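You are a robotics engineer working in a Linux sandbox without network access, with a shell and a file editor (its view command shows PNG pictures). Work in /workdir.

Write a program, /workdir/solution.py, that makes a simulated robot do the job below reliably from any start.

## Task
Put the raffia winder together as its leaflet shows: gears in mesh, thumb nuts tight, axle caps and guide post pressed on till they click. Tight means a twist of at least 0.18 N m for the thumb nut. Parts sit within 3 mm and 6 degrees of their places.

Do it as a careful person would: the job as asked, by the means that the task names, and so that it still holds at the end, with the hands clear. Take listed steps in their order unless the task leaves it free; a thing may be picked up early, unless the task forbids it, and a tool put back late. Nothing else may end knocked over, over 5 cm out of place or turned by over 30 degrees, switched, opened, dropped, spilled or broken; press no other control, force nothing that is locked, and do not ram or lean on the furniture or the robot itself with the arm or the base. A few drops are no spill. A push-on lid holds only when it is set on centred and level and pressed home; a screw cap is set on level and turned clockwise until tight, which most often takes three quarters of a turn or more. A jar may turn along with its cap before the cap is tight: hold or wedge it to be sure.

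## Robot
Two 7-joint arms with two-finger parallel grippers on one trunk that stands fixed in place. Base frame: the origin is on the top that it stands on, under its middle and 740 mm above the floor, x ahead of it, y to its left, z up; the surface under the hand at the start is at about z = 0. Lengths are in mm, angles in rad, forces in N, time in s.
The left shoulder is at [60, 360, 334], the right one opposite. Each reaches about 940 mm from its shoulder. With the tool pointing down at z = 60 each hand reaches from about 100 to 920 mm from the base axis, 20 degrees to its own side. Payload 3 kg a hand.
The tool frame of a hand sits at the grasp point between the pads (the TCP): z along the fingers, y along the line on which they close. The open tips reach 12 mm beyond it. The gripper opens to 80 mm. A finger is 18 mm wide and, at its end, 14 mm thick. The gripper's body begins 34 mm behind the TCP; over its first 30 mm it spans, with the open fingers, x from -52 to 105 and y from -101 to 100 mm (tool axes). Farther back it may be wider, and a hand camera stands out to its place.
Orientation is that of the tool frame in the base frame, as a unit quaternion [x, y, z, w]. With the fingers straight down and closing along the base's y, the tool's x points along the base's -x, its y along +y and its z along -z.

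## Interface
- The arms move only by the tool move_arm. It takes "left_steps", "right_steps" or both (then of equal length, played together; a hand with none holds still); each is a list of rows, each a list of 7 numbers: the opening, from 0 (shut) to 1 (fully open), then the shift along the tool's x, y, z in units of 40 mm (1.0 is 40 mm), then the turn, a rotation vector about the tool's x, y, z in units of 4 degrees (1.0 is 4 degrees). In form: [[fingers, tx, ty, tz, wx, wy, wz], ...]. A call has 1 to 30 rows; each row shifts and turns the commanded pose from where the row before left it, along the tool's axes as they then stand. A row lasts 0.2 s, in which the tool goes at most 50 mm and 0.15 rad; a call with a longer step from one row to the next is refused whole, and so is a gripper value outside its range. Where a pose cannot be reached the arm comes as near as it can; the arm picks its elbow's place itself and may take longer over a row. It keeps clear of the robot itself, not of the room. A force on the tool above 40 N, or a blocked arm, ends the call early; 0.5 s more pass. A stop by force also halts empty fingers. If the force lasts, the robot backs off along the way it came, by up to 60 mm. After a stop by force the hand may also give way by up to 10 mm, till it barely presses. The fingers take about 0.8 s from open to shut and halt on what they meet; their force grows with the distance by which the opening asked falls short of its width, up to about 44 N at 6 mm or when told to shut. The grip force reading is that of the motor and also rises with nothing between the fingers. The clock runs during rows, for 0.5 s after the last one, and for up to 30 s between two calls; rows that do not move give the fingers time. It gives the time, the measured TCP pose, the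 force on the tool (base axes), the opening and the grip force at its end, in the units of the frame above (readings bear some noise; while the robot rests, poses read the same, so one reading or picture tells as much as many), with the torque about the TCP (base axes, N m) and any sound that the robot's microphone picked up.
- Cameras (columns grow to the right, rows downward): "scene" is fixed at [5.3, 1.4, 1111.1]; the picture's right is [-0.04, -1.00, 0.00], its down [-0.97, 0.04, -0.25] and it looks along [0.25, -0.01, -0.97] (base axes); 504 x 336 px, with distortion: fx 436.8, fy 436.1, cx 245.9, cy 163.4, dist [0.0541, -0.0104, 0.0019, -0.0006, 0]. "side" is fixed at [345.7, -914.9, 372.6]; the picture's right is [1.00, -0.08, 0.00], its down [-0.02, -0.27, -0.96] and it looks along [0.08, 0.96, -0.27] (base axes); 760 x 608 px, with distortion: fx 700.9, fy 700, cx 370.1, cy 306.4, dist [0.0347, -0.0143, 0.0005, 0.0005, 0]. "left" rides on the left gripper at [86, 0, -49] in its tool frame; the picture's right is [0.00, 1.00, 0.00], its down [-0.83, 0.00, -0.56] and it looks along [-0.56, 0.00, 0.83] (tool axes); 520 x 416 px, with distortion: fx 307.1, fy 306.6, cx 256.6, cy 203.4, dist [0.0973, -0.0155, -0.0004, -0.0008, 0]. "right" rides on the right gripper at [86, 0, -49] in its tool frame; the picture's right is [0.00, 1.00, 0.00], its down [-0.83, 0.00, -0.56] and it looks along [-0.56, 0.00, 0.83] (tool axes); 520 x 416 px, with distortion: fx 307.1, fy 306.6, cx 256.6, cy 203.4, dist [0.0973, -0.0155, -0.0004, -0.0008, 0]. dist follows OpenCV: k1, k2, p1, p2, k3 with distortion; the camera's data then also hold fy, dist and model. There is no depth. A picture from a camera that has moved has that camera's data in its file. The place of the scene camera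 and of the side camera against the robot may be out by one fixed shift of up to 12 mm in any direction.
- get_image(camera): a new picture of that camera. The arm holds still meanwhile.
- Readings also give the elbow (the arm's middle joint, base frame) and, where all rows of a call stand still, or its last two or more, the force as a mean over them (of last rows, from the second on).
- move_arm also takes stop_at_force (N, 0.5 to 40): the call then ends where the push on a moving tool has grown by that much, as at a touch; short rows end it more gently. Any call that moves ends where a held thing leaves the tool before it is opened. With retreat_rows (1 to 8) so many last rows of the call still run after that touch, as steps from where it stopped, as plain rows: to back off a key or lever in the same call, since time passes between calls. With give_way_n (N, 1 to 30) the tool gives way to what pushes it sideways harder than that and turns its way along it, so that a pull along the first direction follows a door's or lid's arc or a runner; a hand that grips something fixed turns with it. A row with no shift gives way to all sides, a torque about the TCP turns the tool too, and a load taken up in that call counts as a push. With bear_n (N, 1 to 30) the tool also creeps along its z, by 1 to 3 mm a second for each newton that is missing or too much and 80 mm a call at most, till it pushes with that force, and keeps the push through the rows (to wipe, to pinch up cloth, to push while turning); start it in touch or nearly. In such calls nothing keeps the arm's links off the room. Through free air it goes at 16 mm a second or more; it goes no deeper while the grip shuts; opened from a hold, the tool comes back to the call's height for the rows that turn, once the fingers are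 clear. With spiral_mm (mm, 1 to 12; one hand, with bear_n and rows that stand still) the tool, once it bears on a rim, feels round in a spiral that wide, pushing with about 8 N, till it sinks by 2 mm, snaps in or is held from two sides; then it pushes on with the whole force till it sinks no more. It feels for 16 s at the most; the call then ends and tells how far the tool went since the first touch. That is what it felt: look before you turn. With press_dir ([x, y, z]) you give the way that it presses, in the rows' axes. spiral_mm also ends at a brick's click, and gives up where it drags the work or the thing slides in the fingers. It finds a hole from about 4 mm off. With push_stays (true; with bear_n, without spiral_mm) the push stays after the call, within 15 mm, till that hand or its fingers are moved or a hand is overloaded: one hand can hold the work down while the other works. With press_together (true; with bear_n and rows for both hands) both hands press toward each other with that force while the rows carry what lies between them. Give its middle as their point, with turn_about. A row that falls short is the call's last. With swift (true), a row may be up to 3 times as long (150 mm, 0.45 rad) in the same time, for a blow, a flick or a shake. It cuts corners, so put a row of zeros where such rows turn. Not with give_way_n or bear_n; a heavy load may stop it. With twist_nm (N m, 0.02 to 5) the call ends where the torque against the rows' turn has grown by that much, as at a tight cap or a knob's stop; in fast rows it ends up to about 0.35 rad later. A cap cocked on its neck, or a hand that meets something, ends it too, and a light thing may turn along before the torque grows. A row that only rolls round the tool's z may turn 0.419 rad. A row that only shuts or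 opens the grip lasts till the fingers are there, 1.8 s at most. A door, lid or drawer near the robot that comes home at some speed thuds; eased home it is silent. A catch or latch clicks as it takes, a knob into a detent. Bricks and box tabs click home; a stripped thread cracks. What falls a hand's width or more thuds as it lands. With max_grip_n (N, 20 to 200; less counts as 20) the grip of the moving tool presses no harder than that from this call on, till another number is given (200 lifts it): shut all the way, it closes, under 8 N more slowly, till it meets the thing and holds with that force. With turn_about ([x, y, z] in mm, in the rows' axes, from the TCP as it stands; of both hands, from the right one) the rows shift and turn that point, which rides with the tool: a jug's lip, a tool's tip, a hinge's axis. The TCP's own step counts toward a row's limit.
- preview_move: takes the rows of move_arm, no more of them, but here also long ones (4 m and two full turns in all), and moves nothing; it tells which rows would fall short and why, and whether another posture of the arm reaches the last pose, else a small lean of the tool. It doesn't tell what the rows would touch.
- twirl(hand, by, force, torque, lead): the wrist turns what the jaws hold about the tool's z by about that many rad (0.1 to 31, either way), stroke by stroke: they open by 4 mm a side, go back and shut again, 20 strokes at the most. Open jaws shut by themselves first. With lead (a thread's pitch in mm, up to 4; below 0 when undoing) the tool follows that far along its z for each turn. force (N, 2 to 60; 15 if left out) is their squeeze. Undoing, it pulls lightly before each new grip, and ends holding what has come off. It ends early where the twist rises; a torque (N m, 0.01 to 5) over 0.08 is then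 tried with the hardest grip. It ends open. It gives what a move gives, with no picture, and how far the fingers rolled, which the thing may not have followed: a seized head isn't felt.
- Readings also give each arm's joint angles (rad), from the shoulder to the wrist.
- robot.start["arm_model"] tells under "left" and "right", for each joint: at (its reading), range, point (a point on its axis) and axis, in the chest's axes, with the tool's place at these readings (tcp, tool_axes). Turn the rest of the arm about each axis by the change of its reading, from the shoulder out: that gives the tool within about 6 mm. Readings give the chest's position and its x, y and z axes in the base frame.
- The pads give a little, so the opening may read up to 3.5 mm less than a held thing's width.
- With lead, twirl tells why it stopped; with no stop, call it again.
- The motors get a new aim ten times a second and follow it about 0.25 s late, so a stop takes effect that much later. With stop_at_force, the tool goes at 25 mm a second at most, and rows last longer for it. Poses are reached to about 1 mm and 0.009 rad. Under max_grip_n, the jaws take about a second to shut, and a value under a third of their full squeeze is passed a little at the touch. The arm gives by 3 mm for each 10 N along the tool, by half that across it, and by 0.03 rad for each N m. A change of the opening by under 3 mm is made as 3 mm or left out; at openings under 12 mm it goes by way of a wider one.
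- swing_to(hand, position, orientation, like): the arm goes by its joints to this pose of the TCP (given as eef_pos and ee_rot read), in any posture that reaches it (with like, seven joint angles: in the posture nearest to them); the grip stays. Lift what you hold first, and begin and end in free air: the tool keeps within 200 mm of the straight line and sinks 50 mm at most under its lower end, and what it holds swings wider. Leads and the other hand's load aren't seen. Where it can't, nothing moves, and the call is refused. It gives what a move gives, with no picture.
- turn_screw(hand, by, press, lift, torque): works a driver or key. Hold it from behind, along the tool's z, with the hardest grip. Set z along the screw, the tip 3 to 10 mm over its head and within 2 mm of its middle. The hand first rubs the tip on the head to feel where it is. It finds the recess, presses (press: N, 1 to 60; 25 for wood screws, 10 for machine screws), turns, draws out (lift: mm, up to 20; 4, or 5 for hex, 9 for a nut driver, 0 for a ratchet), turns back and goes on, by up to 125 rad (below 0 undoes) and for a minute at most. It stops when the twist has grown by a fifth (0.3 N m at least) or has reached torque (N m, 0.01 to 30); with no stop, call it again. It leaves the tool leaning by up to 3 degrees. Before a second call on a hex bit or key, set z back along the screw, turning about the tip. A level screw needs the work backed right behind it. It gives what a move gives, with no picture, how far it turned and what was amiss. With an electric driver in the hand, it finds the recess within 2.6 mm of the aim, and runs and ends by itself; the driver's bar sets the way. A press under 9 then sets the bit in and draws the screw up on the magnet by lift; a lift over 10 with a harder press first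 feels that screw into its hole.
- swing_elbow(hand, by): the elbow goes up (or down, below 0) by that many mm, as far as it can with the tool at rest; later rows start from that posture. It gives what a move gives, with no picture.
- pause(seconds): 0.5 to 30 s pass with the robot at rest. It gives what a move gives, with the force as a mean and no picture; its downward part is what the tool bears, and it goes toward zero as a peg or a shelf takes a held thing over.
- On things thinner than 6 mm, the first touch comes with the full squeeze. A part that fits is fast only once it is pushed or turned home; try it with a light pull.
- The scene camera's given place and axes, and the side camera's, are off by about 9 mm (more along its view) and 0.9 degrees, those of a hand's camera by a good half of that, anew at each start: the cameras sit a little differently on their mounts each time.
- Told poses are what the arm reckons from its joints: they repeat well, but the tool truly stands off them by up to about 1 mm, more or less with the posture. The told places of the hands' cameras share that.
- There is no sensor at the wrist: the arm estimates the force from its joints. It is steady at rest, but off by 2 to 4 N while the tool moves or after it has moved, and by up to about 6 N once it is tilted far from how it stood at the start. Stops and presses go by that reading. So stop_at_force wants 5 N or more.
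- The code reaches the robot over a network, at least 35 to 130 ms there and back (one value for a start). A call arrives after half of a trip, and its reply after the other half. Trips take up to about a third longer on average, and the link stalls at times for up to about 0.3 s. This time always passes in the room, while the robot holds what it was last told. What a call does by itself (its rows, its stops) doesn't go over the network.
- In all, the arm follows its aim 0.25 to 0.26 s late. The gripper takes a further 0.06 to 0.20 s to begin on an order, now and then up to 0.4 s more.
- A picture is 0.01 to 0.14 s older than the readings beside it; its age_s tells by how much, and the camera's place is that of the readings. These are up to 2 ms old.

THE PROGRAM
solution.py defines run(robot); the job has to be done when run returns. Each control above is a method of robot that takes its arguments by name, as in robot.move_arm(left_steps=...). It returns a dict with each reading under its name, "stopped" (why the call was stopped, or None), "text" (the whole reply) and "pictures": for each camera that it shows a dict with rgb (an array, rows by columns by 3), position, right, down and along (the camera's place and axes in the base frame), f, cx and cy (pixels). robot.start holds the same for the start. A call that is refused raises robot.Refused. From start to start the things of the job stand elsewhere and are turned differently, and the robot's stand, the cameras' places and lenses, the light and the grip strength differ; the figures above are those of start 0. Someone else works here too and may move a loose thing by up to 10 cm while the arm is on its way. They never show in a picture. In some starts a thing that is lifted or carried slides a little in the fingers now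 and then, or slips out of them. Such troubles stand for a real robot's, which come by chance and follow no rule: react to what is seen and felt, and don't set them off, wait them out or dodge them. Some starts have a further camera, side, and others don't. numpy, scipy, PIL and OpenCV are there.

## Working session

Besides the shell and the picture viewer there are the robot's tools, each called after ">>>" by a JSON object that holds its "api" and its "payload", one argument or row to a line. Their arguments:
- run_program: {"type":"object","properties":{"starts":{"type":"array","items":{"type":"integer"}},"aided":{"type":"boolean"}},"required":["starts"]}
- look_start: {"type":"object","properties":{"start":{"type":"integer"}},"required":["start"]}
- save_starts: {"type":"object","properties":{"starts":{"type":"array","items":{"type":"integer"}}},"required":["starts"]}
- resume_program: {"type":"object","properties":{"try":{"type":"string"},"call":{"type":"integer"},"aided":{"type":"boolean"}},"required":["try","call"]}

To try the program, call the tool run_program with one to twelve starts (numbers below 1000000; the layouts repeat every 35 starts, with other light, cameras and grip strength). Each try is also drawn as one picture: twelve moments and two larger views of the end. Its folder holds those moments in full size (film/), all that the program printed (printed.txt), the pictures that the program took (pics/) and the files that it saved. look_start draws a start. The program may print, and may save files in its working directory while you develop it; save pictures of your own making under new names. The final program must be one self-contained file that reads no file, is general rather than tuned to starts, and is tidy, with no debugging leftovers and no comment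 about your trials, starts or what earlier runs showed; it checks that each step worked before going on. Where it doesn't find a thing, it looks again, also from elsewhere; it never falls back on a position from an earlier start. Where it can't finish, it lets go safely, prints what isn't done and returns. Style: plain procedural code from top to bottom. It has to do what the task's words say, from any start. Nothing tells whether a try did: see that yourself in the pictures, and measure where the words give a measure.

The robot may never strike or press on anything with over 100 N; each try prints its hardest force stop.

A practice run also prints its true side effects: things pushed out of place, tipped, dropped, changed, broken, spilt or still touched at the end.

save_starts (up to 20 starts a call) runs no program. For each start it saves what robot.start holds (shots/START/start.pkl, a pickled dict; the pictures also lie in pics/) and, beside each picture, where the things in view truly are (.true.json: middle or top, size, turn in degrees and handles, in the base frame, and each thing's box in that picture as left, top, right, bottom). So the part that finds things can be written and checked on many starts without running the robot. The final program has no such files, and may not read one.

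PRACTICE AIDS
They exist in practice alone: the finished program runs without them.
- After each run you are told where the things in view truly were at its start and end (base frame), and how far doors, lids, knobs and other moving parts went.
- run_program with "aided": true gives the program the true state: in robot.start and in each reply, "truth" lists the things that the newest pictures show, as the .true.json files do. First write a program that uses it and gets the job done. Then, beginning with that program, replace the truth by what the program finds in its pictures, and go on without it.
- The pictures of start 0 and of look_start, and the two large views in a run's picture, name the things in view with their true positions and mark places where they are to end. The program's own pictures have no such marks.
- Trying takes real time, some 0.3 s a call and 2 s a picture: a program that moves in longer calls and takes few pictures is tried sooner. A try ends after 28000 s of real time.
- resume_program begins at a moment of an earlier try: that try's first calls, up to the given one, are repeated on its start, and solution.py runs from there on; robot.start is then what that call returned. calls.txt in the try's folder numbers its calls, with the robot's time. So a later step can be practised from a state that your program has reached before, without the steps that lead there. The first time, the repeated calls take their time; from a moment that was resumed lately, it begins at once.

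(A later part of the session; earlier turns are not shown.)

```bash
cd /workdir && cat src/d_motion.py src/e_map.py
```

```text
# ------------------------------------------------------------------------------- room for the arm

def other_hand(hand):
    return HANDS[1 - HANDS.index(hand)]


def tool_axes(yaw, tilt=0, roll=0):
    """The fingers point down; a positive tilt lifts the camera, and a roll lifts one finger."""
    return turn(z=yaw) @ turn(x=roll) @ turn(y=tilt) * [-1, 1, -1]


def to_polar(hand, tool):
    """Bearing and distance from the shoulder, height, and the tool's yaw from that bearing, tilt and roll."""
    out = tool[0] - SHOULDER[hand]
    bearing = np.degrees(np.arctan2(out[1], out[0]))
    yaw, roll, tilt = Rotation.from_matrix(tool[1] * [-1, 1, -1]).as_euler('ZXY', degrees=True)
    middle = WRIST_MIDDLE * SIDE[hand]
    return np.array([bearing, np.hypot(*out[:2]), tool[0][2], wrap(yaw - bearing - middle) + middle, tilt, roll])


def from_polar(hand, polar):
    bearing, distance, height, yaw, tilt, roll = polar
    return SHOULDER[hand] * [1, 1, 0] + turn(z=bearing) @ [distance, 0, height], tool_axes(bearing + yaw, tilt, roll)


def forearm(hand, tool):
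    """Points from the wrist to the raised elbow, and the wrist's distance from the shoulder."""
    flange = placed(tool, [0, 0, -207])
    wrist = flange + 88 * tool[1] @ unit(local((flange, tool[1]), SHOULDER[hand]) * [1, 1, 0])
    span, along = np.linalg.norm(wrist - SHOULDER[hand]), unit(wrist - SHOULDER[hand])
    foot = (327 ** 2 - 393 ** 2 + span ** 2) / (2 * span)
    elbow = SHOULDER[hand] + foot * along + np.sqrt(max(327 ** 2 - foot ** 2, 0)) * unit(UP - along * along[2])
    return np.vstack([flange, wrist + np.outer([0, 0.2, 0.4, 0.7, 1], elbow - wrist)]), span


def exertion(hand, tool):
    """How much a pose takes of the arm's reach outward and inward, and of the forearm's turn; 1 is all."""
    points, span = forearm(hand, tool)
    arm = turn(z=np.degrees(np.arctan2(*(points[1] - SHOULDER[hand])[1::-1])))
    (out, _, up), (ahead, aside, down) = (points[1] - points[-1]) @ arm, tool[1][:, 2] @ arm
    bend = np.arctan2(-down, ahead) - np.arctan2(-up, out) - 0.1
    return np.array([span / SPANS[1], SPANS[0] / span, np.arctan2(abs(aside), np.sin(min(bend, 1.5))) / 1.15])


def strain(hand, tool):
    """How awkward a pose is for the arm; infinite where it is out of reach."""
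    yaw = to_polar(hand, tool)[3]
    hand_line = placed(tool, [[0, 0, 0], [0, 0, -207]])
    crowding = 235 / np.linalg.norm((hand_line - SHOULDER[other_hand(hand)])[:, :2], axis=1).min()
    hunch = 224 / np.linalg.norm((placed(tool, [0, 0, -125]) - SHOULDER[hand])[:2])
    limits = np.array([abs(yaw - WRIST_MIDDLE * SIDE[hand]) / WRIST_RANGE, crowding, hunch, *exertion(hand, tool)])
    return (yaw / 250) ** 2 + limits ** [8, 8, 40, 8, 16, 2] @ [1, 1, 4, 2, 3, 2] if limits.max() < 1 else np.inf


@functools.cache
def surface(kind):
    """Points spread over a thing, in its own frame."""
    if kind == 'wall':
        return mesh([0], range(-1000, 1001, 40), range(20, 701, 40))
    if kind == 'leaflet':
        front = np.outer(np.linspace(0, 306, 30), LEAFLET_SLOPE)
        profile = np.vstack([front, line(front[-1], [215, 0, 0], 10)[0]])
        return (profile[:, None] + mesh([0], np.linspace(-209, 209, 31), [2])).reshape(-1, 3)
    points = []
    for x, y, bottom, top, radius in solids(kind):
        step = max(8, radius / 2.5)
        points += [ring(x, y, z, radius, int(8 + radius / 2))[0] for z in np.arange(top, bottom, -1.5 * step)]
        points += [ring(x, y, top, r, int(4 + r / 2))[0] for r in np.arange(radius - step, 0, -step)]
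    points += [ring(*mark, 8)[0] for mark in SHAPES[kind].get('rings', [])]
    points += [[[0, y, top]] for y, (_, top) in PINS.items() if kind == 'base']
    for _, top, half_x, half_y in SHAPES[kind].get('blocks', []):
        points.append(mesh(*[np.linspace(-half, half, int(2 + half / 5)) for half in (half_x, half_y)], [top]))
    return np.vstack(points)


def cloud_of(things):
    """The points of all the things, and the number of the thing that each belongs to."""
    clouds = [placed(thing['pose'], surface(thing['kind'])) for thing in things]
    return np.vstack(clouds), np.repeat(np.arange(len(clouds)), [len(cloud) for cloud in clouds])


def box_gaps(points, boxes):
    """How far each point lies from the nearest of the boxes."""
    x, y, z = points.T[..., None]
    beyond = np.array([np.maximum(boxes[:, 0] - x, x - boxes[:, 1]), np.maximum(boxes[:, 2] - y, y - boxes[:, 3]),
                       np.maximum(z - boxes[:, 4], -200 - z)])
    return np.sqrt((np.maximum(beyond, 0) ** 2).sum(0).min(1))


def hand_boxes(opening):
    fingers = FINGER_BOXES + np.array([0, 0, 1, 1, 0]) * opening / 2
    return np.vstack([BODY_BOXES, fingers, fingers[:, [0, 1, 3, 2, 4]] * [1, 1, -1, -1, 1]])


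def lowest_corner(tool, boxes):
    return placed(tool, np.stack([boxes[:, [i, j, 4]] for i in (0, 1) for j in (2, 3)]))[..., 2].min()


def gaps(hand, tool, opening, cloud, below=1, load=None):
    """How far the arm and its load stay from each thing, and last from the table.

    Whatever lies more than `below` under the fingertips and the load doesn't count.
    """
    (points, owners), boxes = cloud, hand_boxes(opening)
    carried = load and compose(tool, load['grip'])
    bottom = bottom_of(load['kind'], carried) if load else np.inf
    lowest = min(lowest_corner(tool, boxes), bottom)
    near = (points[:, 2] > lowest - below) & (np.abs(points - placed(tool, [0, 0, -90])).max(1) < 190)
    found = box_gaps(local(tool, points[near]), boxes)
    if load:
        under = np.maximum(bottom - points[near, 2], 0)
        found = np.minimum(found, np.hypot(beside(load['kind'], carried, points[near]), under))
    result = np.full(owners[-1] + 2, 99.0)
    np.minimum.at(result, owners[near], found)
    high = (points[:, 2] > 110) & (np.abs(points[:, :2] - SHOULDER[hand][:2]).max(1) > 80)
    np.minimum.at(result, owners[high], cdist(points[high], forearm(hand, tool)[0]).min(1) - 68)
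    result[-1] = lowest_corner(tool, BODY_BOXES)
    return result


def pose_cost(hand, tool, opening, cloud):
    """How awkward and how cramped a pose is; infinite where it won't do."""
    cost = strain(hand, tool)
    if cost == np.inf:
        return cost
    room = gaps(hand, tool, opening, cloud)
    return cost + (30 / room ** 2).sum() if room.min() > 0.5 else np.inf


def leg_between(hand, first, last):
    """Closely spaced poses on an arc round the shoulder."""
    bearing, outward, rise, yaw, tilt, roll = last - first
    length = np.linalg.norm([np.radians(bearing) * max(first[1], last[1]), outward, rise])
    count = int(np.ceil(max(length / 23, np.linalg.norm([bearing + yaw, tilt, roll]) / 4) - 0.02))
    return [from_polar(hand, first + (last - first) * (i + 1) / count) for i in range(count)]


def route(hand, start, goal, lean, height, near):
    """The legs of a way up to a height, across, perhaps nearer to the shoulder, and down.

    The way up and down leans with the tool and toward the shoulder by the two shares of lean.
    On the nearest way across, which passes the mast, the tool hangs straight.
    """
    ends = []
    for end in (start, goal):
        way = (1 - lean[0]) * UP - lean[0] * end[1][:, 2] + lean[1] * unit((SHOULDER[hand] - end[0]) * [1, 1, 0])
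        ends.append(to_polar(hand, shifted(end, way * (height - end[0][2]) / way[2])))
    detour = [np.array([end[0], near, height, *end[3:] * (near > 300)]) for end in ends if near]
    corners = [to_polar(hand, start), ends[0], *detour, ends[1], to_polar(hand, goal)]
    return [leg_between(hand, a, b) for a, b in zip(corners, corners[1:])]


def routes(hand, start, goal, opening, cloud, load):
    """Clear ways from one pose to another: the lowest one for each lean, with ever less room round them."""
    hanging = start[0][2] - bottom_of(load['kind'], compose(start, load['grip'])) if load else 0
    floor = 65 + max(TIPS + 5, hanging)
    heights = sorted({max(height, floor, start[0][2], goal[0][2]) for height in (0, 130, 170, 210, 260, 320, 400)})
    for margin, lean in itertools.product((15, 4, 2), ((0, 0), (0.7, 0), (0, 0.5))):
        for height, near in itertools.product(heights, (None, 430, 340, 260)):
            legs = route(hand, start, goal, lean, height, near)
            checks = [(pose, margin if 0 < i < len(legs) - 1 else 2) for i, leg in enumerate(legs) for pose in leg]
            if all((exertion(hand, pose) < [1.01, 1.03, 1.1]).all() for pose, _ in checks) and all(
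                    gaps(hand, pose, opening, cloud, room, load).min() > room for pose, room in checks):
                yield [pose for leg in legs for pose in leg[::-2][::-1] + leg[-1:]] + [goal]
                break


# ----------------------------------------------------------------------------------------- moving

def call(control, **arguments):
    """Calls one of the robot's controls and keeps the readings."""
    reply = getattr(state['robot'], control)(**arguments)
    state['reading'] = {**state['reading'], **reply}
    state['clicked'] |= any(sound in str(reply.get('heard')) for sound in ('snap', 'click'))
    return reply


def tool_pose(hand):
    reading = state['reading']
    return np.array(reading[hand + '_eef_pos'], float), Rotation.from_quat(reading[hand + '_ee_rot']).as_matrix()


def grip_width(hand):
    return state['reading'][hand + '_grip_width']


def all_things(*without):
    return [thing for thing in state['fixed'] + state['fitted'] + state['loose']
            if not any(thing is other for other in without)]


def rows_along(hand, poses, step):
    """The rows that lead from the tool's pose through the poses, at most `step` long each."""
    rows, start = [], tool_pose(hand)
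    for end in poses:
        shift, spin = end[0] - start[0], turn_vector(start[1].T @ end[1])
        count = int(max(np.linalg.norm(shift), np.linalg.norm(spin) / 0.175) / step) + 1
        for i in range(count):
            axes = start[1] @ turn(*spin * i / count)
            rows.append([state['opening'][hand] / 80, *(shift @ axes / count / 40), *(spin / count / 4)])
        start = end
    return np.array(rows).tolist()


def move(hand, poses, step=48, rest=0, **options):
    """Moves the tool through the poses and rests for some rows; gives the last reply."""
    rows = rows_along(hand, poses, step) + [[state['opening'][hand] / 80, 0, 0, 0, 0, 0, 0]] * rest
    for first in range(0, len(rows), 30):
        reply = call('move_arm', **{hand + '_steps': rows[first:first + 30]}, **options)
        if reply['stopped']:
            break
    load = state['load'][hand]
    if load and (grip_width(hand) < load['width'] / 2 or 'left the tool' in str(reply['stopped'])):
        state['load'][hand] = None
        note_fall(load['kind'], tool_pose(hand)[0])
        raise Slip(f'the {load["kind"]} slipped from the fingers')
    return reply


def note_fall(kind, place):
    """Notes that a part lies near a place in an unknown attitude, and is to be looked for next."""
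    state['last seen'][kind] = place * [1, 1, 0]
    state['fallen'].add(kind)
    state['to find'].add(kind)


def set_opening(hand, opening, **options):
    state['opening'][hand] = opening
    move(hand, [], rest=1, **options)


def travel(hand, goal, opening=None):
    """Takes the tool to a pose in free air by a clear way; tells whether it got there."""
    width = max(grip_width(hand), opening or 0)
    ways = routes(hand, tool_pose(hand), goal, width, cloud_of(all_things()), state['load'][hand])
    for poses in itertools.islice(ways, 6):
        outline_rows = rows_along(hand, poses[::-1 - len(poses) // 26][::-1], 1000)
        if 'every row is in reach' in call('preview_move', **{hand + '_steps': outline_rows})['text']:
            state['opening'][hand] = state['opening'][hand] if opening is None else opening
            state['parked'][hand] = False
            if move(hand, poses, rest=1)['stopped']:
                raise Trouble(f'the {hand} arm was stopped on its way')
            if np.linalg.norm(forearm(hand, goal)[0][-1] - state['reading'][hand + '_elbow']) > 90:
                call('swing_elbow', hand=hand, by=300)
            return np.linalg.norm(tool_pose(hand)[0] - goal[0]) < 5
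    return False


def settle(hand, goal):
    """Takes out what is left between the tool's pose and the goal."""
    for _ in range(2):
        position, axes = tool_pose(hand)
        if np.linalg.norm((goal[0] - position)[:2]) > 0.8 or np.linalg.norm(turn_vector(axes.T @ goal[1])) > 0.4:
            move(hand, [goal], step=15, rest=1)


def park(hand, busy=None):
    """Takes an arm well clear of the work and of the place where the other one is to be busy."""
    def clear(tool):
        return busy is None or np.linalg.norm((tool[0] - busy)[:2]) > 270

    if state['parked'][hand] and clear(tool_pose(hand)):
        return
    goals = [from_polar(hand, [SIDE[hand] * bearing, distance, height, 0, 0, 0])
             for bearing in (55, 35, 15, -5, -25, -135) for distance, height in ((400, 330), (340, 420), (270, 330))]
    for goal in sorted(goals, key=clear, reverse=True):
        if gaps(hand, goal, 80, cloud_of(all_things())).min() > 45 and travel(hand, goal):
            state['parked'][hand] = True
            return
    raise Trouble(f'the {hand} arm finds no way out')


def look(hand):
    """A new view from a hand's camera."""
    view = make_view(call('get_image', camera=hand)['pictures'][hand], opening=grip_width(hand))
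    view.update(hand=hand, tool=compose(view['told'], inverse(state['mount'][hand])))
    return corrected(view, state['fix'][hand])


def viewpoint(target, distance, yaw, tilt=0):
    """The tool pose from which the hand's camera has the target in the middle of its picture."""
    axes = tool_axes(yaw, tilt)
    return target - axes @ (CAMERA_PLACE + distance * CAMERA_LOOK), axes


def look_from(hand, poses):
    """A view from the first of the poses that the hand gets to, or None."""
    cloud = cloud_of(all_things())
    for pose in poses:
        if strain(hand, pose) < np.inf and gaps(hand, pose, 80, cloud, 15).min() > 15:
            park(other_hand(hand), pose[0])
            if travel(hand, pose):
                return look(hand)
    return None


# ------------------------------------------------------------------------ keeping track of things

def loose(kind):
    """The loose parts of a kind that are known, the surest first and no more than there can be."""
    fitted = sum(part['kind'] == kind for part in state['fitted'])
    parts = sorted((part for part in state['loose'] if part['kind'] == kind), key=lambda part: -part['score'])
    return parts[:LOOSE.get(kind, 1) - fitted]


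def missing(kind):
    held = [load for load in state['load'].values() if load]
    return LOOSE.get(kind, 1) - len(loose(kind)) - sum(part['kind'] == kind for part in state['fitted'] + held)


def forget(part):
    for name in ('loose', 'fitted'):
        state[name] = [other for other in state[name] if other is not part]
    state['last seen'][part['kind']] = part['pose'][0] * [1, 1, 0]


def on_free_table(place):
    """Whether a place lies in the kit's part of the table, and not under the base or the guard."""
    x, y, _ = local(state['kit']['right'], place)
    covers = [thing for thing in all_things() if thing['kind'] in ('base', 'guard')]
    return -400 < x < WALL[0] and abs(y) < 580 and not level_at(place, covers)


def take_in(view):
    """Brings the list of loose parts up to date with a view."""
    eye = view['camera'][0]
    if missing('guard'):
        pose, score = find_guard(view, state['last seen']['guard'])
        state['loose'] += [dict(kind='guard', pose=pose, score=score)] * bool(score > SURE)
    for part in [part for part in state['loose'] if part['kind'] in LOOSE]:
        others = all_things(part)
        if edges_in(view, part['kind'], part['pose'], others)[2] > 0.8:
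            pose, score = examine(view, part['kind'], part['pose'], others)
            nearer = np.linalg.norm(eye - pose[0]) < max(230, np.linalg.norm(part['eye'] - pose[0]))
            still_there = part['score'] > SURE and np.linalg.norm(pose[0] - part['pose'][0]) < 2
            if nearer and score < DOUBTFUL - 0.15 * still_there:
                forget(part)
            elif nearer or score > part['score']:
                part.update(pose=pose, score=max(score, part['score'] * still_there), eye=eye)
    parts = [part for part in state['loose'] if part['kind'] in LOOSE]
    for thing in sightings(view, [kind for kind in LOOSE if loose(kind) or missing(kind)], all_things(*parts)):
        kind, pose = thing['kind'], thing['pose']
        if (bottom_of(kind, pose) > 3 or on_free_table(middle_of(kind, pose))) and not any(
                part['kind'] == kind and explained(thing, part) for part in parts):
            parts.append(thing)
    state['loose'] = [part for part in state['loose'] if part['kind'] not in LOOSE] + without_rivals(parts)
    state['loose'] = [part for part in state['loose']
                      if part['score'] > SURE + 0.1 or any(part is other for other in loose(part['kind']))]


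def view_of(target, distance, yaws=(0, 40, -40, 80, -80), tilts=(28, 42, 12, 55)):
    """A view of a place on the table, by whichever hand gets there."""
    for hand in sorted(HANDS, key=lambda hand: np.linalg.norm(target - SHOULDER[hand])):
        bearing = to_polar(hand, upright(target))[0]
        view = look_from(hand, [viewpoint(target, distance, bearing + yaw, tilt) for yaw in yaws for tilt in tilts])
        if view:
            return view
    return None


def search_for(kinds):
    """Looks closely at doubtful parts, round where missing ones were last seen, and then all over the table."""
    def doubtful():
        return [part for kind in kinds for part in loose(kind) if part['score'] < SURE]

    last = [state['last seen'][kind] for kind in kinds if kind in state['last seen']]
    grid = placed(state['kit']['right'], mesh([-260, -30, 220], [-420, -210, 0, 210, 420], [0]))
    places = last + sorted(grid, key=lambda place: np.linalg.norm(place - last[0]) if last else place[1])
    while True:
        part = next((part for part in doubtful() if part.get('looks', 0) < 2), None)
        if part:
            part['looks'] = part.get('looks', 0) + 1
            view = view_of(part['pose'][0], 200, (0, 40, -40, 80, -80) if part['looks'] == 1 else (-60, 60, -30, 30))
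        elif places and (doubtful() or any(missing(kind) for kind in kinds)):
            view = view_of(places.pop(0), 300)
        else:
            return
        if view:
            take_in(view)


def set_kit(kit, leaflet):
    state['kit'] = dict.fromkeys(HANDS, kit)
    state['fixed'] = fixtures(kit, leaflet)
    state['loose'] = [dict(kind=kind, pose=compose(kit, upright(place)), score=1)
                      for kind, place in (('guard', GUARD_REST), ('post', POST_STAND))]


def survey():
    """Finds the base and the leaflet, calibrates the hand cameras and lists the loose parts."""
    kit, _ = find_base([make_view(state['robot'].start['pictures']['scene'])], [380, 0], 400, range(-88, 90, 4))
    set_kit(kit, compose(kit, upright([150, 0, 0])))
    places = placed(kit, [[170, 340, 0], [-150, 370, 0], [-130, 130, 0], [-130, -130, 0], [-150, -370, 0], [170, -340, 0]])
    views = [view for view in (view_of(place, 390) for place in places) if view]
    kit, match = find_base(views, kit[0], 60, yaw_of(kit[1]) + np.arange(-6, 7))
    if match < 0.4:
        raise Trouble('the base is not to be seen')
    set_kit(kit, find_leaflet(views, kit))
    kits = {}
    for hand in HANDS[::-1]:
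        state['fix'][hand], kits[hand], close = calibrate_hand(hand, kit)
        views += close
    views = [corrected(view, state['fix'][view['hand']]) for view in views]
    set_kit(kits['right'], find_leaflet(views, kits['right']))
    state['kit'] = kits
    for view in views:
        take_in(view)
    search_for(list(LOOSE))


def calibrate_hand(hand, kit):
    """Looks at the base from several sides; gives the camera's fix, the kit's pose and the views."""
    views = []
    for yaw, along in ((-90, 0), (-45, -40), (0, -110), (0, 110), (45, 40), (90, 0)):
        poses = [viewpoint(placed(kit, [0, y, 30]), distance, yaw_of(kit[1]) + yaw, tilt)
                 for y in (along, along + 70 * SIDE[hand], along - 70 * SIDE[hand])
                 for distance, tilt in ((235, 0), (260, 12))]
        views.append(look_from(hand, poses))
    views = [view for view in views if view]
    fix, kit, match = calibrate(views, kit) if len(views) >= 3 else (None, None, 0)
    if match < 0.4:
        raise Trouble(f'the {hand} camera does not make out the base')
    return fix, kit, views
```

```bash
cd /workdir && cat src/f_parts.py
```

```text
# ------------------------------------------------------------------------------- handling one part

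def standing(part):
    return lean_of(part['kind'], part['pose']) < 10 or part['kind'] == 'guard'


def hold_of(part):
    """The width at which a part is gripped, and where the fingertips go. A fallen one is held at its widest."""
    kind, pose = part['kind'], part['pose']
    if standing(part):
        return SHAPES[kind]['hold'][0], pose[0] + SHAPES[kind]['hold'][1] * UP
    _, _, bottom, top, radius = solids(kind)[0]
    middle = placed(pose, [0, 0, (bottom + top) / 2])
    return 2 * radius, middle - UP * min(8, middle[2] - bottom_of(kind, pose) - 1.7)


def load_of(part, tool):
    """A part as the fingers hold it from this pose: its grip, how far they shift it, and how wide they open."""
    position, axes = compose(inverse(tool), part['pose'])
    width, tips = hold_of(part)
    shift = local(tool, tips)[1]
    return dict(kind=part['kind'], grip=(position - [0, shift, 0], axes), width=width, shift=abs(shift),
                opening=min(width + 12 + 2 * abs(shift), 80), standing=standing(part))


def guard_grips(pose):
    """Tool poses across the guard, with costs. Near the leaflet they are off its middle and rolled away."""
    lifting = mesh((5, 2.5, 0, -1), (0, 4), (0, 4, 8), range(-42, 43, 7), (90, -90))
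    sliding = mesh([-0.5], (4, 8), [14], (-100, -42, -28, 28, 42, 100), (90, -90))
    for depth, roll, off, along, yaw in np.vstack([lifting, sliding]):
        sunk = depth + (22 + off / 2) * np.sin(np.radians(roll))
        tool = compose(pose, ([-off, along, TIPS - sunk], turn(y=-roll) @ tool_axes(yaw)))
        if lowest_corner(tool, hand_boxes(min(56 + 2 * off, 80))) > 0.5:
            firmness = abs(along) / 50 if off > ONLY_SLID else (along / 40) ** 2 + (5 - depth) ** 2 / 6
            yield tool, firmness + roll / 4 + off / 8


def grips_of(part, tilts):
    """Tool poses from which a part can be gripped, with costs. A fallen one needs scope for tilting the tool."""
    kind, pose = part['kind'], part['pose']
    if kind == 'guard':
        yield from guard_grips(pose)
        return
    tips, axis = hold_of(part)[1], pose[1][:, 2]
    yaws = range(0, 360, 15) if abs(axis[2]) > 0.98 else np.degrees(np.arctan2(axis[1], axis[0])) + np.array([0, 180])
    for (tilt, off), yaw in itertools.product([(tilt, 0) for tilt in tilts] + [(0, -4), (0, 4), (tilts[-1], 4)], yaws):
        axes, middle = tool_axes(yaw, tilt), np.array([off - 5 * np.sin(np.radians(tilt)), 0, 8])
        lowest = min(axes[2] @ ([x, 0, TIPS] - middle) for x in (-9, 9))
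        left = min(lean_of(kind, (tips, tool_axes(0, end) @ axes.T @ pose[1])) for end in (-28, 55))
        cost = (tilt / 22) ** 2 if standing(part) else (left - max(lean_of(kind, pose) - 85, 0)) / 5
        yield (tips - lowest * UP - axes @ middle, axes), cost + abs(off) / 4


def backed_off(tool, distance=60):
    return shifted(tool, distance * unit(UP - tool[1][:, 2]))


def tool_at(seat, grip, lowest=0):
    """The tool's pose for a part on its seat, or above that if the tool may go no lower."""
    tool = compose(seat, inverse(grip))
    return shifted(tool, UP * max(0, lowest - tool[0][2]))


def hover(seat, grip, job):
    """The tool's pose for a part that hangs above its seat, clear of the pin."""
    return compose(shifted(seat, UP * (job['tip'] + 14 - seat[0][2])), inverse(grip))


def seat_options(hand, load, job, cloud, known):
    """The job's seats that a load reaches, with their costs, the cheapest first."""
    options, opening = [], min(load['width'] + 8, 80)
    for seat in job['seats']:
        tool = tool_at(seat, load['grip'], job['lowest'])
        key = hand, *np.round(tool[0]), *np.round(tool[1].flat, 2)
        if key not in known:
            above = hover(seat, load['grip'], job)
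            target, eye = local(state['kit'][hand], placed(above, [[0, 0, 0], CAMERA_PLACE]))
            known[key] = pose_cost(hand, tool, opening, cloud) + strain(hand, above) / 4
            known[key] += 2 * behind_shape('base', target[None], eye, 8)[0]
            known[key] += sum(pose_cost(hand, (tool[0], turn(z=swing) @ tool[1]), opening + 4, cloud) / 4
                              for swing in job.get('swing', ()))
        options.append((known[key], seat))
    return sorted((option for option in options if option[0] < np.inf), key=lambda option: option[0])


def grip_options(part, tilts, without=()):
    """The hands and tool poses that can take a part, with their costs, the cheapest first."""
    cloud, options = cloud_of(all_things(*without)), []
    for tool, cost in grips_of(part, tilts):
        for hand in HANDS:
            tried = any(hand == other and np.linalg.norm(pose[0] - tool[0]) < 12
                        and np.linalg.norm(turn_vector(pose[1].T @ tool[1])) < 7 for other, pose in state['no good'])
            if not tried and strain(hand, backed_off(tool)) < np.inf:
                options.append((cost + pose_cost(hand, tool, load_of(part, tool)['opening'], cloud), hand, tool))
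    return sorted((option for option in options if option[0] < np.inf), key=lambda option: option[0])


def direct_plan(part, job, without=()):
    """The cost, hand and tool pose of the best grip that takes a part straight to its seat."""
    cloud, known, best = cloud_of(all_things(part, *without)), {}, (np.inf, None, None)
    for cost, hand, tool in grip_options(part, job['tilts'], without) if standing(part) else ():
        cost += 0.4 * state['parked'][hand]
        if cost < best[0]:
            seats = seat_options(hand, load_of(part, tool), job, cloud, known)
            if seats and cost + seats[0][0] < best[0]:
                best = cost + seats[0][0], hand, tool
    return best


def look_closely(part, view, tool):
    """Measures a part anew from nearby; gives the tool pose that follows it, or None if it lies otherwise."""
    kind, before, tips = part['kind'], part['pose'], hold_of(part)[1]
    take_in(view)
    if kind not in LOOSE:
        others, free = all_things(part), 3 * (kind in state['fallen'])
        pose, _ = search_pose([view], kind, before, mesh(range(-4, 5), range(-4, 5), [0]), range(-2, 3), others)
        part['pose'], match = fit_pose([view], kind, pose, np.array([2, 2, 0.2 + free, free, free, 1]), others)
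        if match < 0.2:
            forget(part)
            note_fall(kind, before[0])
    agreement = before[1][:, 2] @ part['pose'][1][:, 2]
    if all(other is not part for other in state['loose']) or (
            abs(agreement) if kind in EITHER_WAY_UP else agreement) < np.cos(np.radians(6)):
        return None
    if kind == 'guard':
        return compose(part['pose'], compose(inverse(before), tool))
    return shifted(tool, hold_of(part)[1] - tips)


def note_miss(part, hand, tool):
    """Notes a grip that has failed. What cannot be gripped three times over is taken for something else."""
    state['no good'].append((hand, tool))
    part['misses'] = part.get('misses', 0) + 1
    if part['misses'] == 3 and part['kind'] in LOOSE:
        forget(part)
        state['fixed'].append(part)


def pick_up(part, hand, tool):
    """Looks at a part from nearby, grips it and lifts it; tells whether it is in the hand.

    A part that the fingers have to shift far is only slid to where the next grip can be a firm one.
    """
    load = load_of(part, tool)
    park(other_hand(hand), tool[0])
    if not travel(hand, backed_off(tool), load['opening']):
        state['no good'].append((hand, tool))
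        return False
    tool = look_closely(part, look(hand), tool)
    if not tool or pose_cost(hand, tool, load['opening'], cloud_of(all_things())) == np.inf:
        return False
    touched = move(hand, [backed_off(tool, 40), tool], step=5, rest=1, stop_at_force=10)['stopped']
    if np.linalg.norm(tool_pose(hand)[0] - tool[0]) < (2.5 if touched else 5):
        set_opening(hand, 0, max_grip_n=20 if part['kind'] in SOFT or load['shift'] > ONLY_SLID else 200)
    if not -5 < grip_width(hand) - load['width'] < 2:
        note_miss(part, hand, tool)
    elif load['shift'] > ONLY_SLID:
        part['pose'] = shifted(part['pose'], (compose(tool, load['grip'])[0] - part['pose'][0]) * [1, 1, 0])
    else:
        forget(part)
        state['load'][hand] = load_of(part, tool_pose(hand))
    if not state['load'][hand]:
        set_opening(hand, min(load['opening'], load['width'] + 12))
    move(hand, [backed_off(tool)], step=20)
    return bool(state['load'][hand])


def check_grip(hand, view):
    """Looks how the held part sits, and whether it has slid or swung in the fingers; gives its outline's match."""
    load, tool = state['load'][hand], view['tool']
    kind, frame = load['kind'], turn(z=to_polar(hand, tool)[[0, 3]].sum())
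    yaws = np.arange(-12, 12.1, 1.5) if 'teeth' in SHAPES[kind] else [0]
    along, spin = 3 if kind == 'guard' else 0.8, 3 * ('period' in SHAPES[kind])
    shifts = mesh(np.linspace(-along, along, 9), [0], [0]) @ frame.T
    pose, _ = search_pose([view], kind, compose(tool, load['grip']), shifts, yaws)
    kept = fit_pose([view], kind, pose, np.array([along, 0.1, 0.3, 0, 0.1, spin]), frame=frame)
    swings = [compose((np.array([0, 0, 6]), turn(y=swing)), shifted(compose(inverse(tool), pose), [0, 0, -6]))
              for swing in np.arange(-10, 10.1, 2)]
    shifts = mesh(range(-3, 4), [0], np.arange(-9, 1.1, 0.5)) @ frame.T
    slid = max((search_pose([view], kind, compose(tool, grip), shifts) for grip in swings), key=lambda found: found[1])
    slid = fit_pose([view], kind, slid[0], np.array([1, 0.1, 1, 0.5, 2, spin]), frame=frame)
    pose, match = slid if slid[1] > kept[1] + 0.12 else kept
    if match > 0.25:
        load['grip'] = compose(inverse(tool), pose)
    return match


def let_go(hand):
    """Opens the fingers; gives the part as it is left."""
    load = state['load'][hand]
    part = dict(kind=load['kind'], pose=compose(tool_pose(hand), load['grip']), score=1, eye=tool_pose(hand)[0])
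    state['load'][hand] = None
    set_opening(hand, min(load['width'] + 8, 80))
    return part


def rise(hand, clear_of):
    """Lifts the fingers well above the given height."""
    tool = tool_pose(hand)
    move(hand, [shifted(tool, UP * max(45, clear_of + 30 - tool[0][2]))], step=20, rest=1)


def spot_job(load, spot, cloud):
    """The job of leaving a part on a place of the table, turned any way that leaves room round it.

    A fallen part is tilted toward upright with the tool, as far as the hand clears the table with a small drop.
    """
    kind, options = load['kind'], []
    for axes in [tool_axes(0, tilt) @ load['grip'][1] for tilt in END_TILTS]:
        seat = resting(kind, spot, axes)
        drop = max(0, 3.5 - lowest_corner(tool_at(seat, load['grip']), hand_boxes(0)))
        options.append((lean_of(kind, seat) + drop ** 2 / 8, axes, drop))
    _, axes, drop = (0, np.eye(3), 0) if load['standing'] else min(options, key=lambda option: option[0])
    seats = [shifted(resting(kind, spot, turn(z=yaw) @ axes), drop * UP) for yaw in range(0, 360, 15)]
    return dict(seats=[seat for seat in seats if beside(kind, seat, cloud[0]).min() > 20], spot=spot, lowest=0,
                tip=16 + seats[0][0][2])


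def best_spots(part, hand, load, toward, cost_after):
    """The cost of leaving a part on the free place that best suits what is to come, and the best few such jobs."""
    cloud = cloud_of(all_things(part))
    spots = mesh(range(120, 561, 20), range(-500, 501, 20), [0])
    room = cdist(spots[:, :2], cloud[0][:, :2]).min(1) + 1
    cramped = (70 / room) ** 2 * (1 if load['standing'] else 4)
    detour = cdist(spots, [part['pose'][0], toward]).sum(1) / 250
    options = []
    for i in np.argsort(detour + cramped):
        if len(options) < 12 and room[i] > 40 and on_free_table(spots[i]) and all(
                np.linalg.norm(spots[i] - job['spot']) > 55 for _, job in options):
            job = spot_job(load, spots[i], cloud)
            for cost, seat in seat_options(hand, load, job, cloud, {})[:1]:
                cost += cost_after(dict(part, pose=upright(spots[i], yaw_of(seat[1]))))
                options.append((cost + detour[i] / 2 + cramped[i] / 2 * (not load['standing']), job))
    options.sort(key=lambda option: option[0])
    return options[0][0] if options else np.inf, [job for _, job in options[:4]]


def set_down(hand, jobs):
    """Leaves the held part on the first free place that it gets to, or else right below; tells which it was."""
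    load, cloud = state['load'][hand], cloud_of(all_things())
    options = ((seat, job) for job in jobs for _, seat in seat_options(hand, load, job, cloud, {})[:2])
    seat = next((seat for seat, job in options if travel(hand, hover(seat, load['grip'], job))), None)
    if seat and load['standing']:
        check_grip(hand, look(hand))
    tool = tool_pose(hand)
    lowest = tool_at(seat, load['grip'])[0][2] - 2 if seat else TIPS
    move(hand, [shifted(tool, UP * (lowest - tool[0][2]))], step=4, stop_at_force=7)
    part = let_go(hand)
    if seat and load['standing'] and lean_of(load['kind'], part['pose']) < 15:
        state['loose'].append(dict(part, pose=upright(part['pose'][0] * [1, 1, 0], yaw_of(part['pose'][1]))))
    else:
        note_fall(load['kind'], tool[0])
    rise(hand, part['pose'][0][2] + height_of(load['kind']))
    return bool(seat)


def aside_plan(part, toward, cost_after):
    """The cost, hand, tool pose and jobs of the best way to stand a part elsewhere on the table."""
    options, best = grip_options(part, ALL_TILTS), (np.inf, None, None, None)
    for hand in HANDS:
        for cost, _, tool in [option for option in options if option[1] == hand][:1 if standing(part) else 3]:
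            if cost + 3 < best[0]:
                spot_cost, jobs = best_spots(part, hand, load_of(part, tool), toward, cost_after)
                best = min(best, (cost + spot_cost, hand, tool, jobs), key=lambda plan: plan[0])
    return best


def clear_away(part, place):
    """The plan that takes a part well away from a place."""
    return aside_plan(part, part['pose'][0], lambda left: (90 / (beside(left['kind'], left['pose'], place) + 1)) ** 4)


def next_move(kind, job):
    """The part to pick up next for a job, the hand, its pose, and the jobs of setting it down on the way, if any.

    A part that lies on the work comes first. One that no grip takes straight to its seat goes by way of the
    table, and one that is hemmed in is freed. If none is to be seen, it may lie under the guard.
    """
    parts = [part for part in loose(kind) if bottom_of(kind, part['pose']) > 8] or loose(kind)
    plans = [(*direct_plan(part, job), None, part) for part in parts] + [(np.inf, None, None, None, None)]
    for part in parts:
        if min(plan[0] for plan in plans) > GOOD_PLAN:
            plan = aside_plan(part, job['seats'][0][0], lambda left: direct_plan(left, job, [part])[0])
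            plans.append((*plan, part))
    for part, other in itertools.product(parts, state['loose']):
        if min(plan[0] for plan in plans) > 2 * GOOD_PLAN and other is not part and other['kind'] != 'post' and \
                beside(other['kind'], other['pose'], part['pose'][0]) < 110:
            for freed, _, _ in grip_options(part, ALL_TILTS, [other])[:1]:
                cost, *plan = clear_away(other, part['pose'][0])
                plans.append((cost + freed + (3 if standing(part) else 12), *plan, other))
    for guard in [guard for guard in loose('guard') if guard['pose'][0][2] > 8 and not parts]:
        state['last seen'][kind] = guard['pose'][0] * [1, 1, 0]
        plans.append((*clear_away(guard, guard['pose'][0]), guard))
    cost, hand, tool, aside, part = min(plans, key=lambda plan: plan[0])
    if cost == np.inf:
        raise Trouble(f'the {kind} cannot be gripped' if parts else f'no {kind} is to be seen')
    return part, hand, tool, aside


def fetch(kind, job):
    """Gets a part into a hand, in a grip that suits its seat; gives the hand."""
    searched = False
    for _ in range(30):
        while state['to find']:
            search_for([state['to find'].pop()])
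        if not searched and not any(part['score'] > SURE for part in loose(kind)):
            search_for([kind])
        part, hand, tool, aside = next_move(kind, job)
        searched = part['kind'] != kind
        if pick_up(part, hand, tool):
            if not aside:
                return hand
            if not set_down(hand, aside):
                state['no good'].append((hand, tool))
            searched = False
    raise Trouble(f'the {kind} does not stay in the fingers')
```

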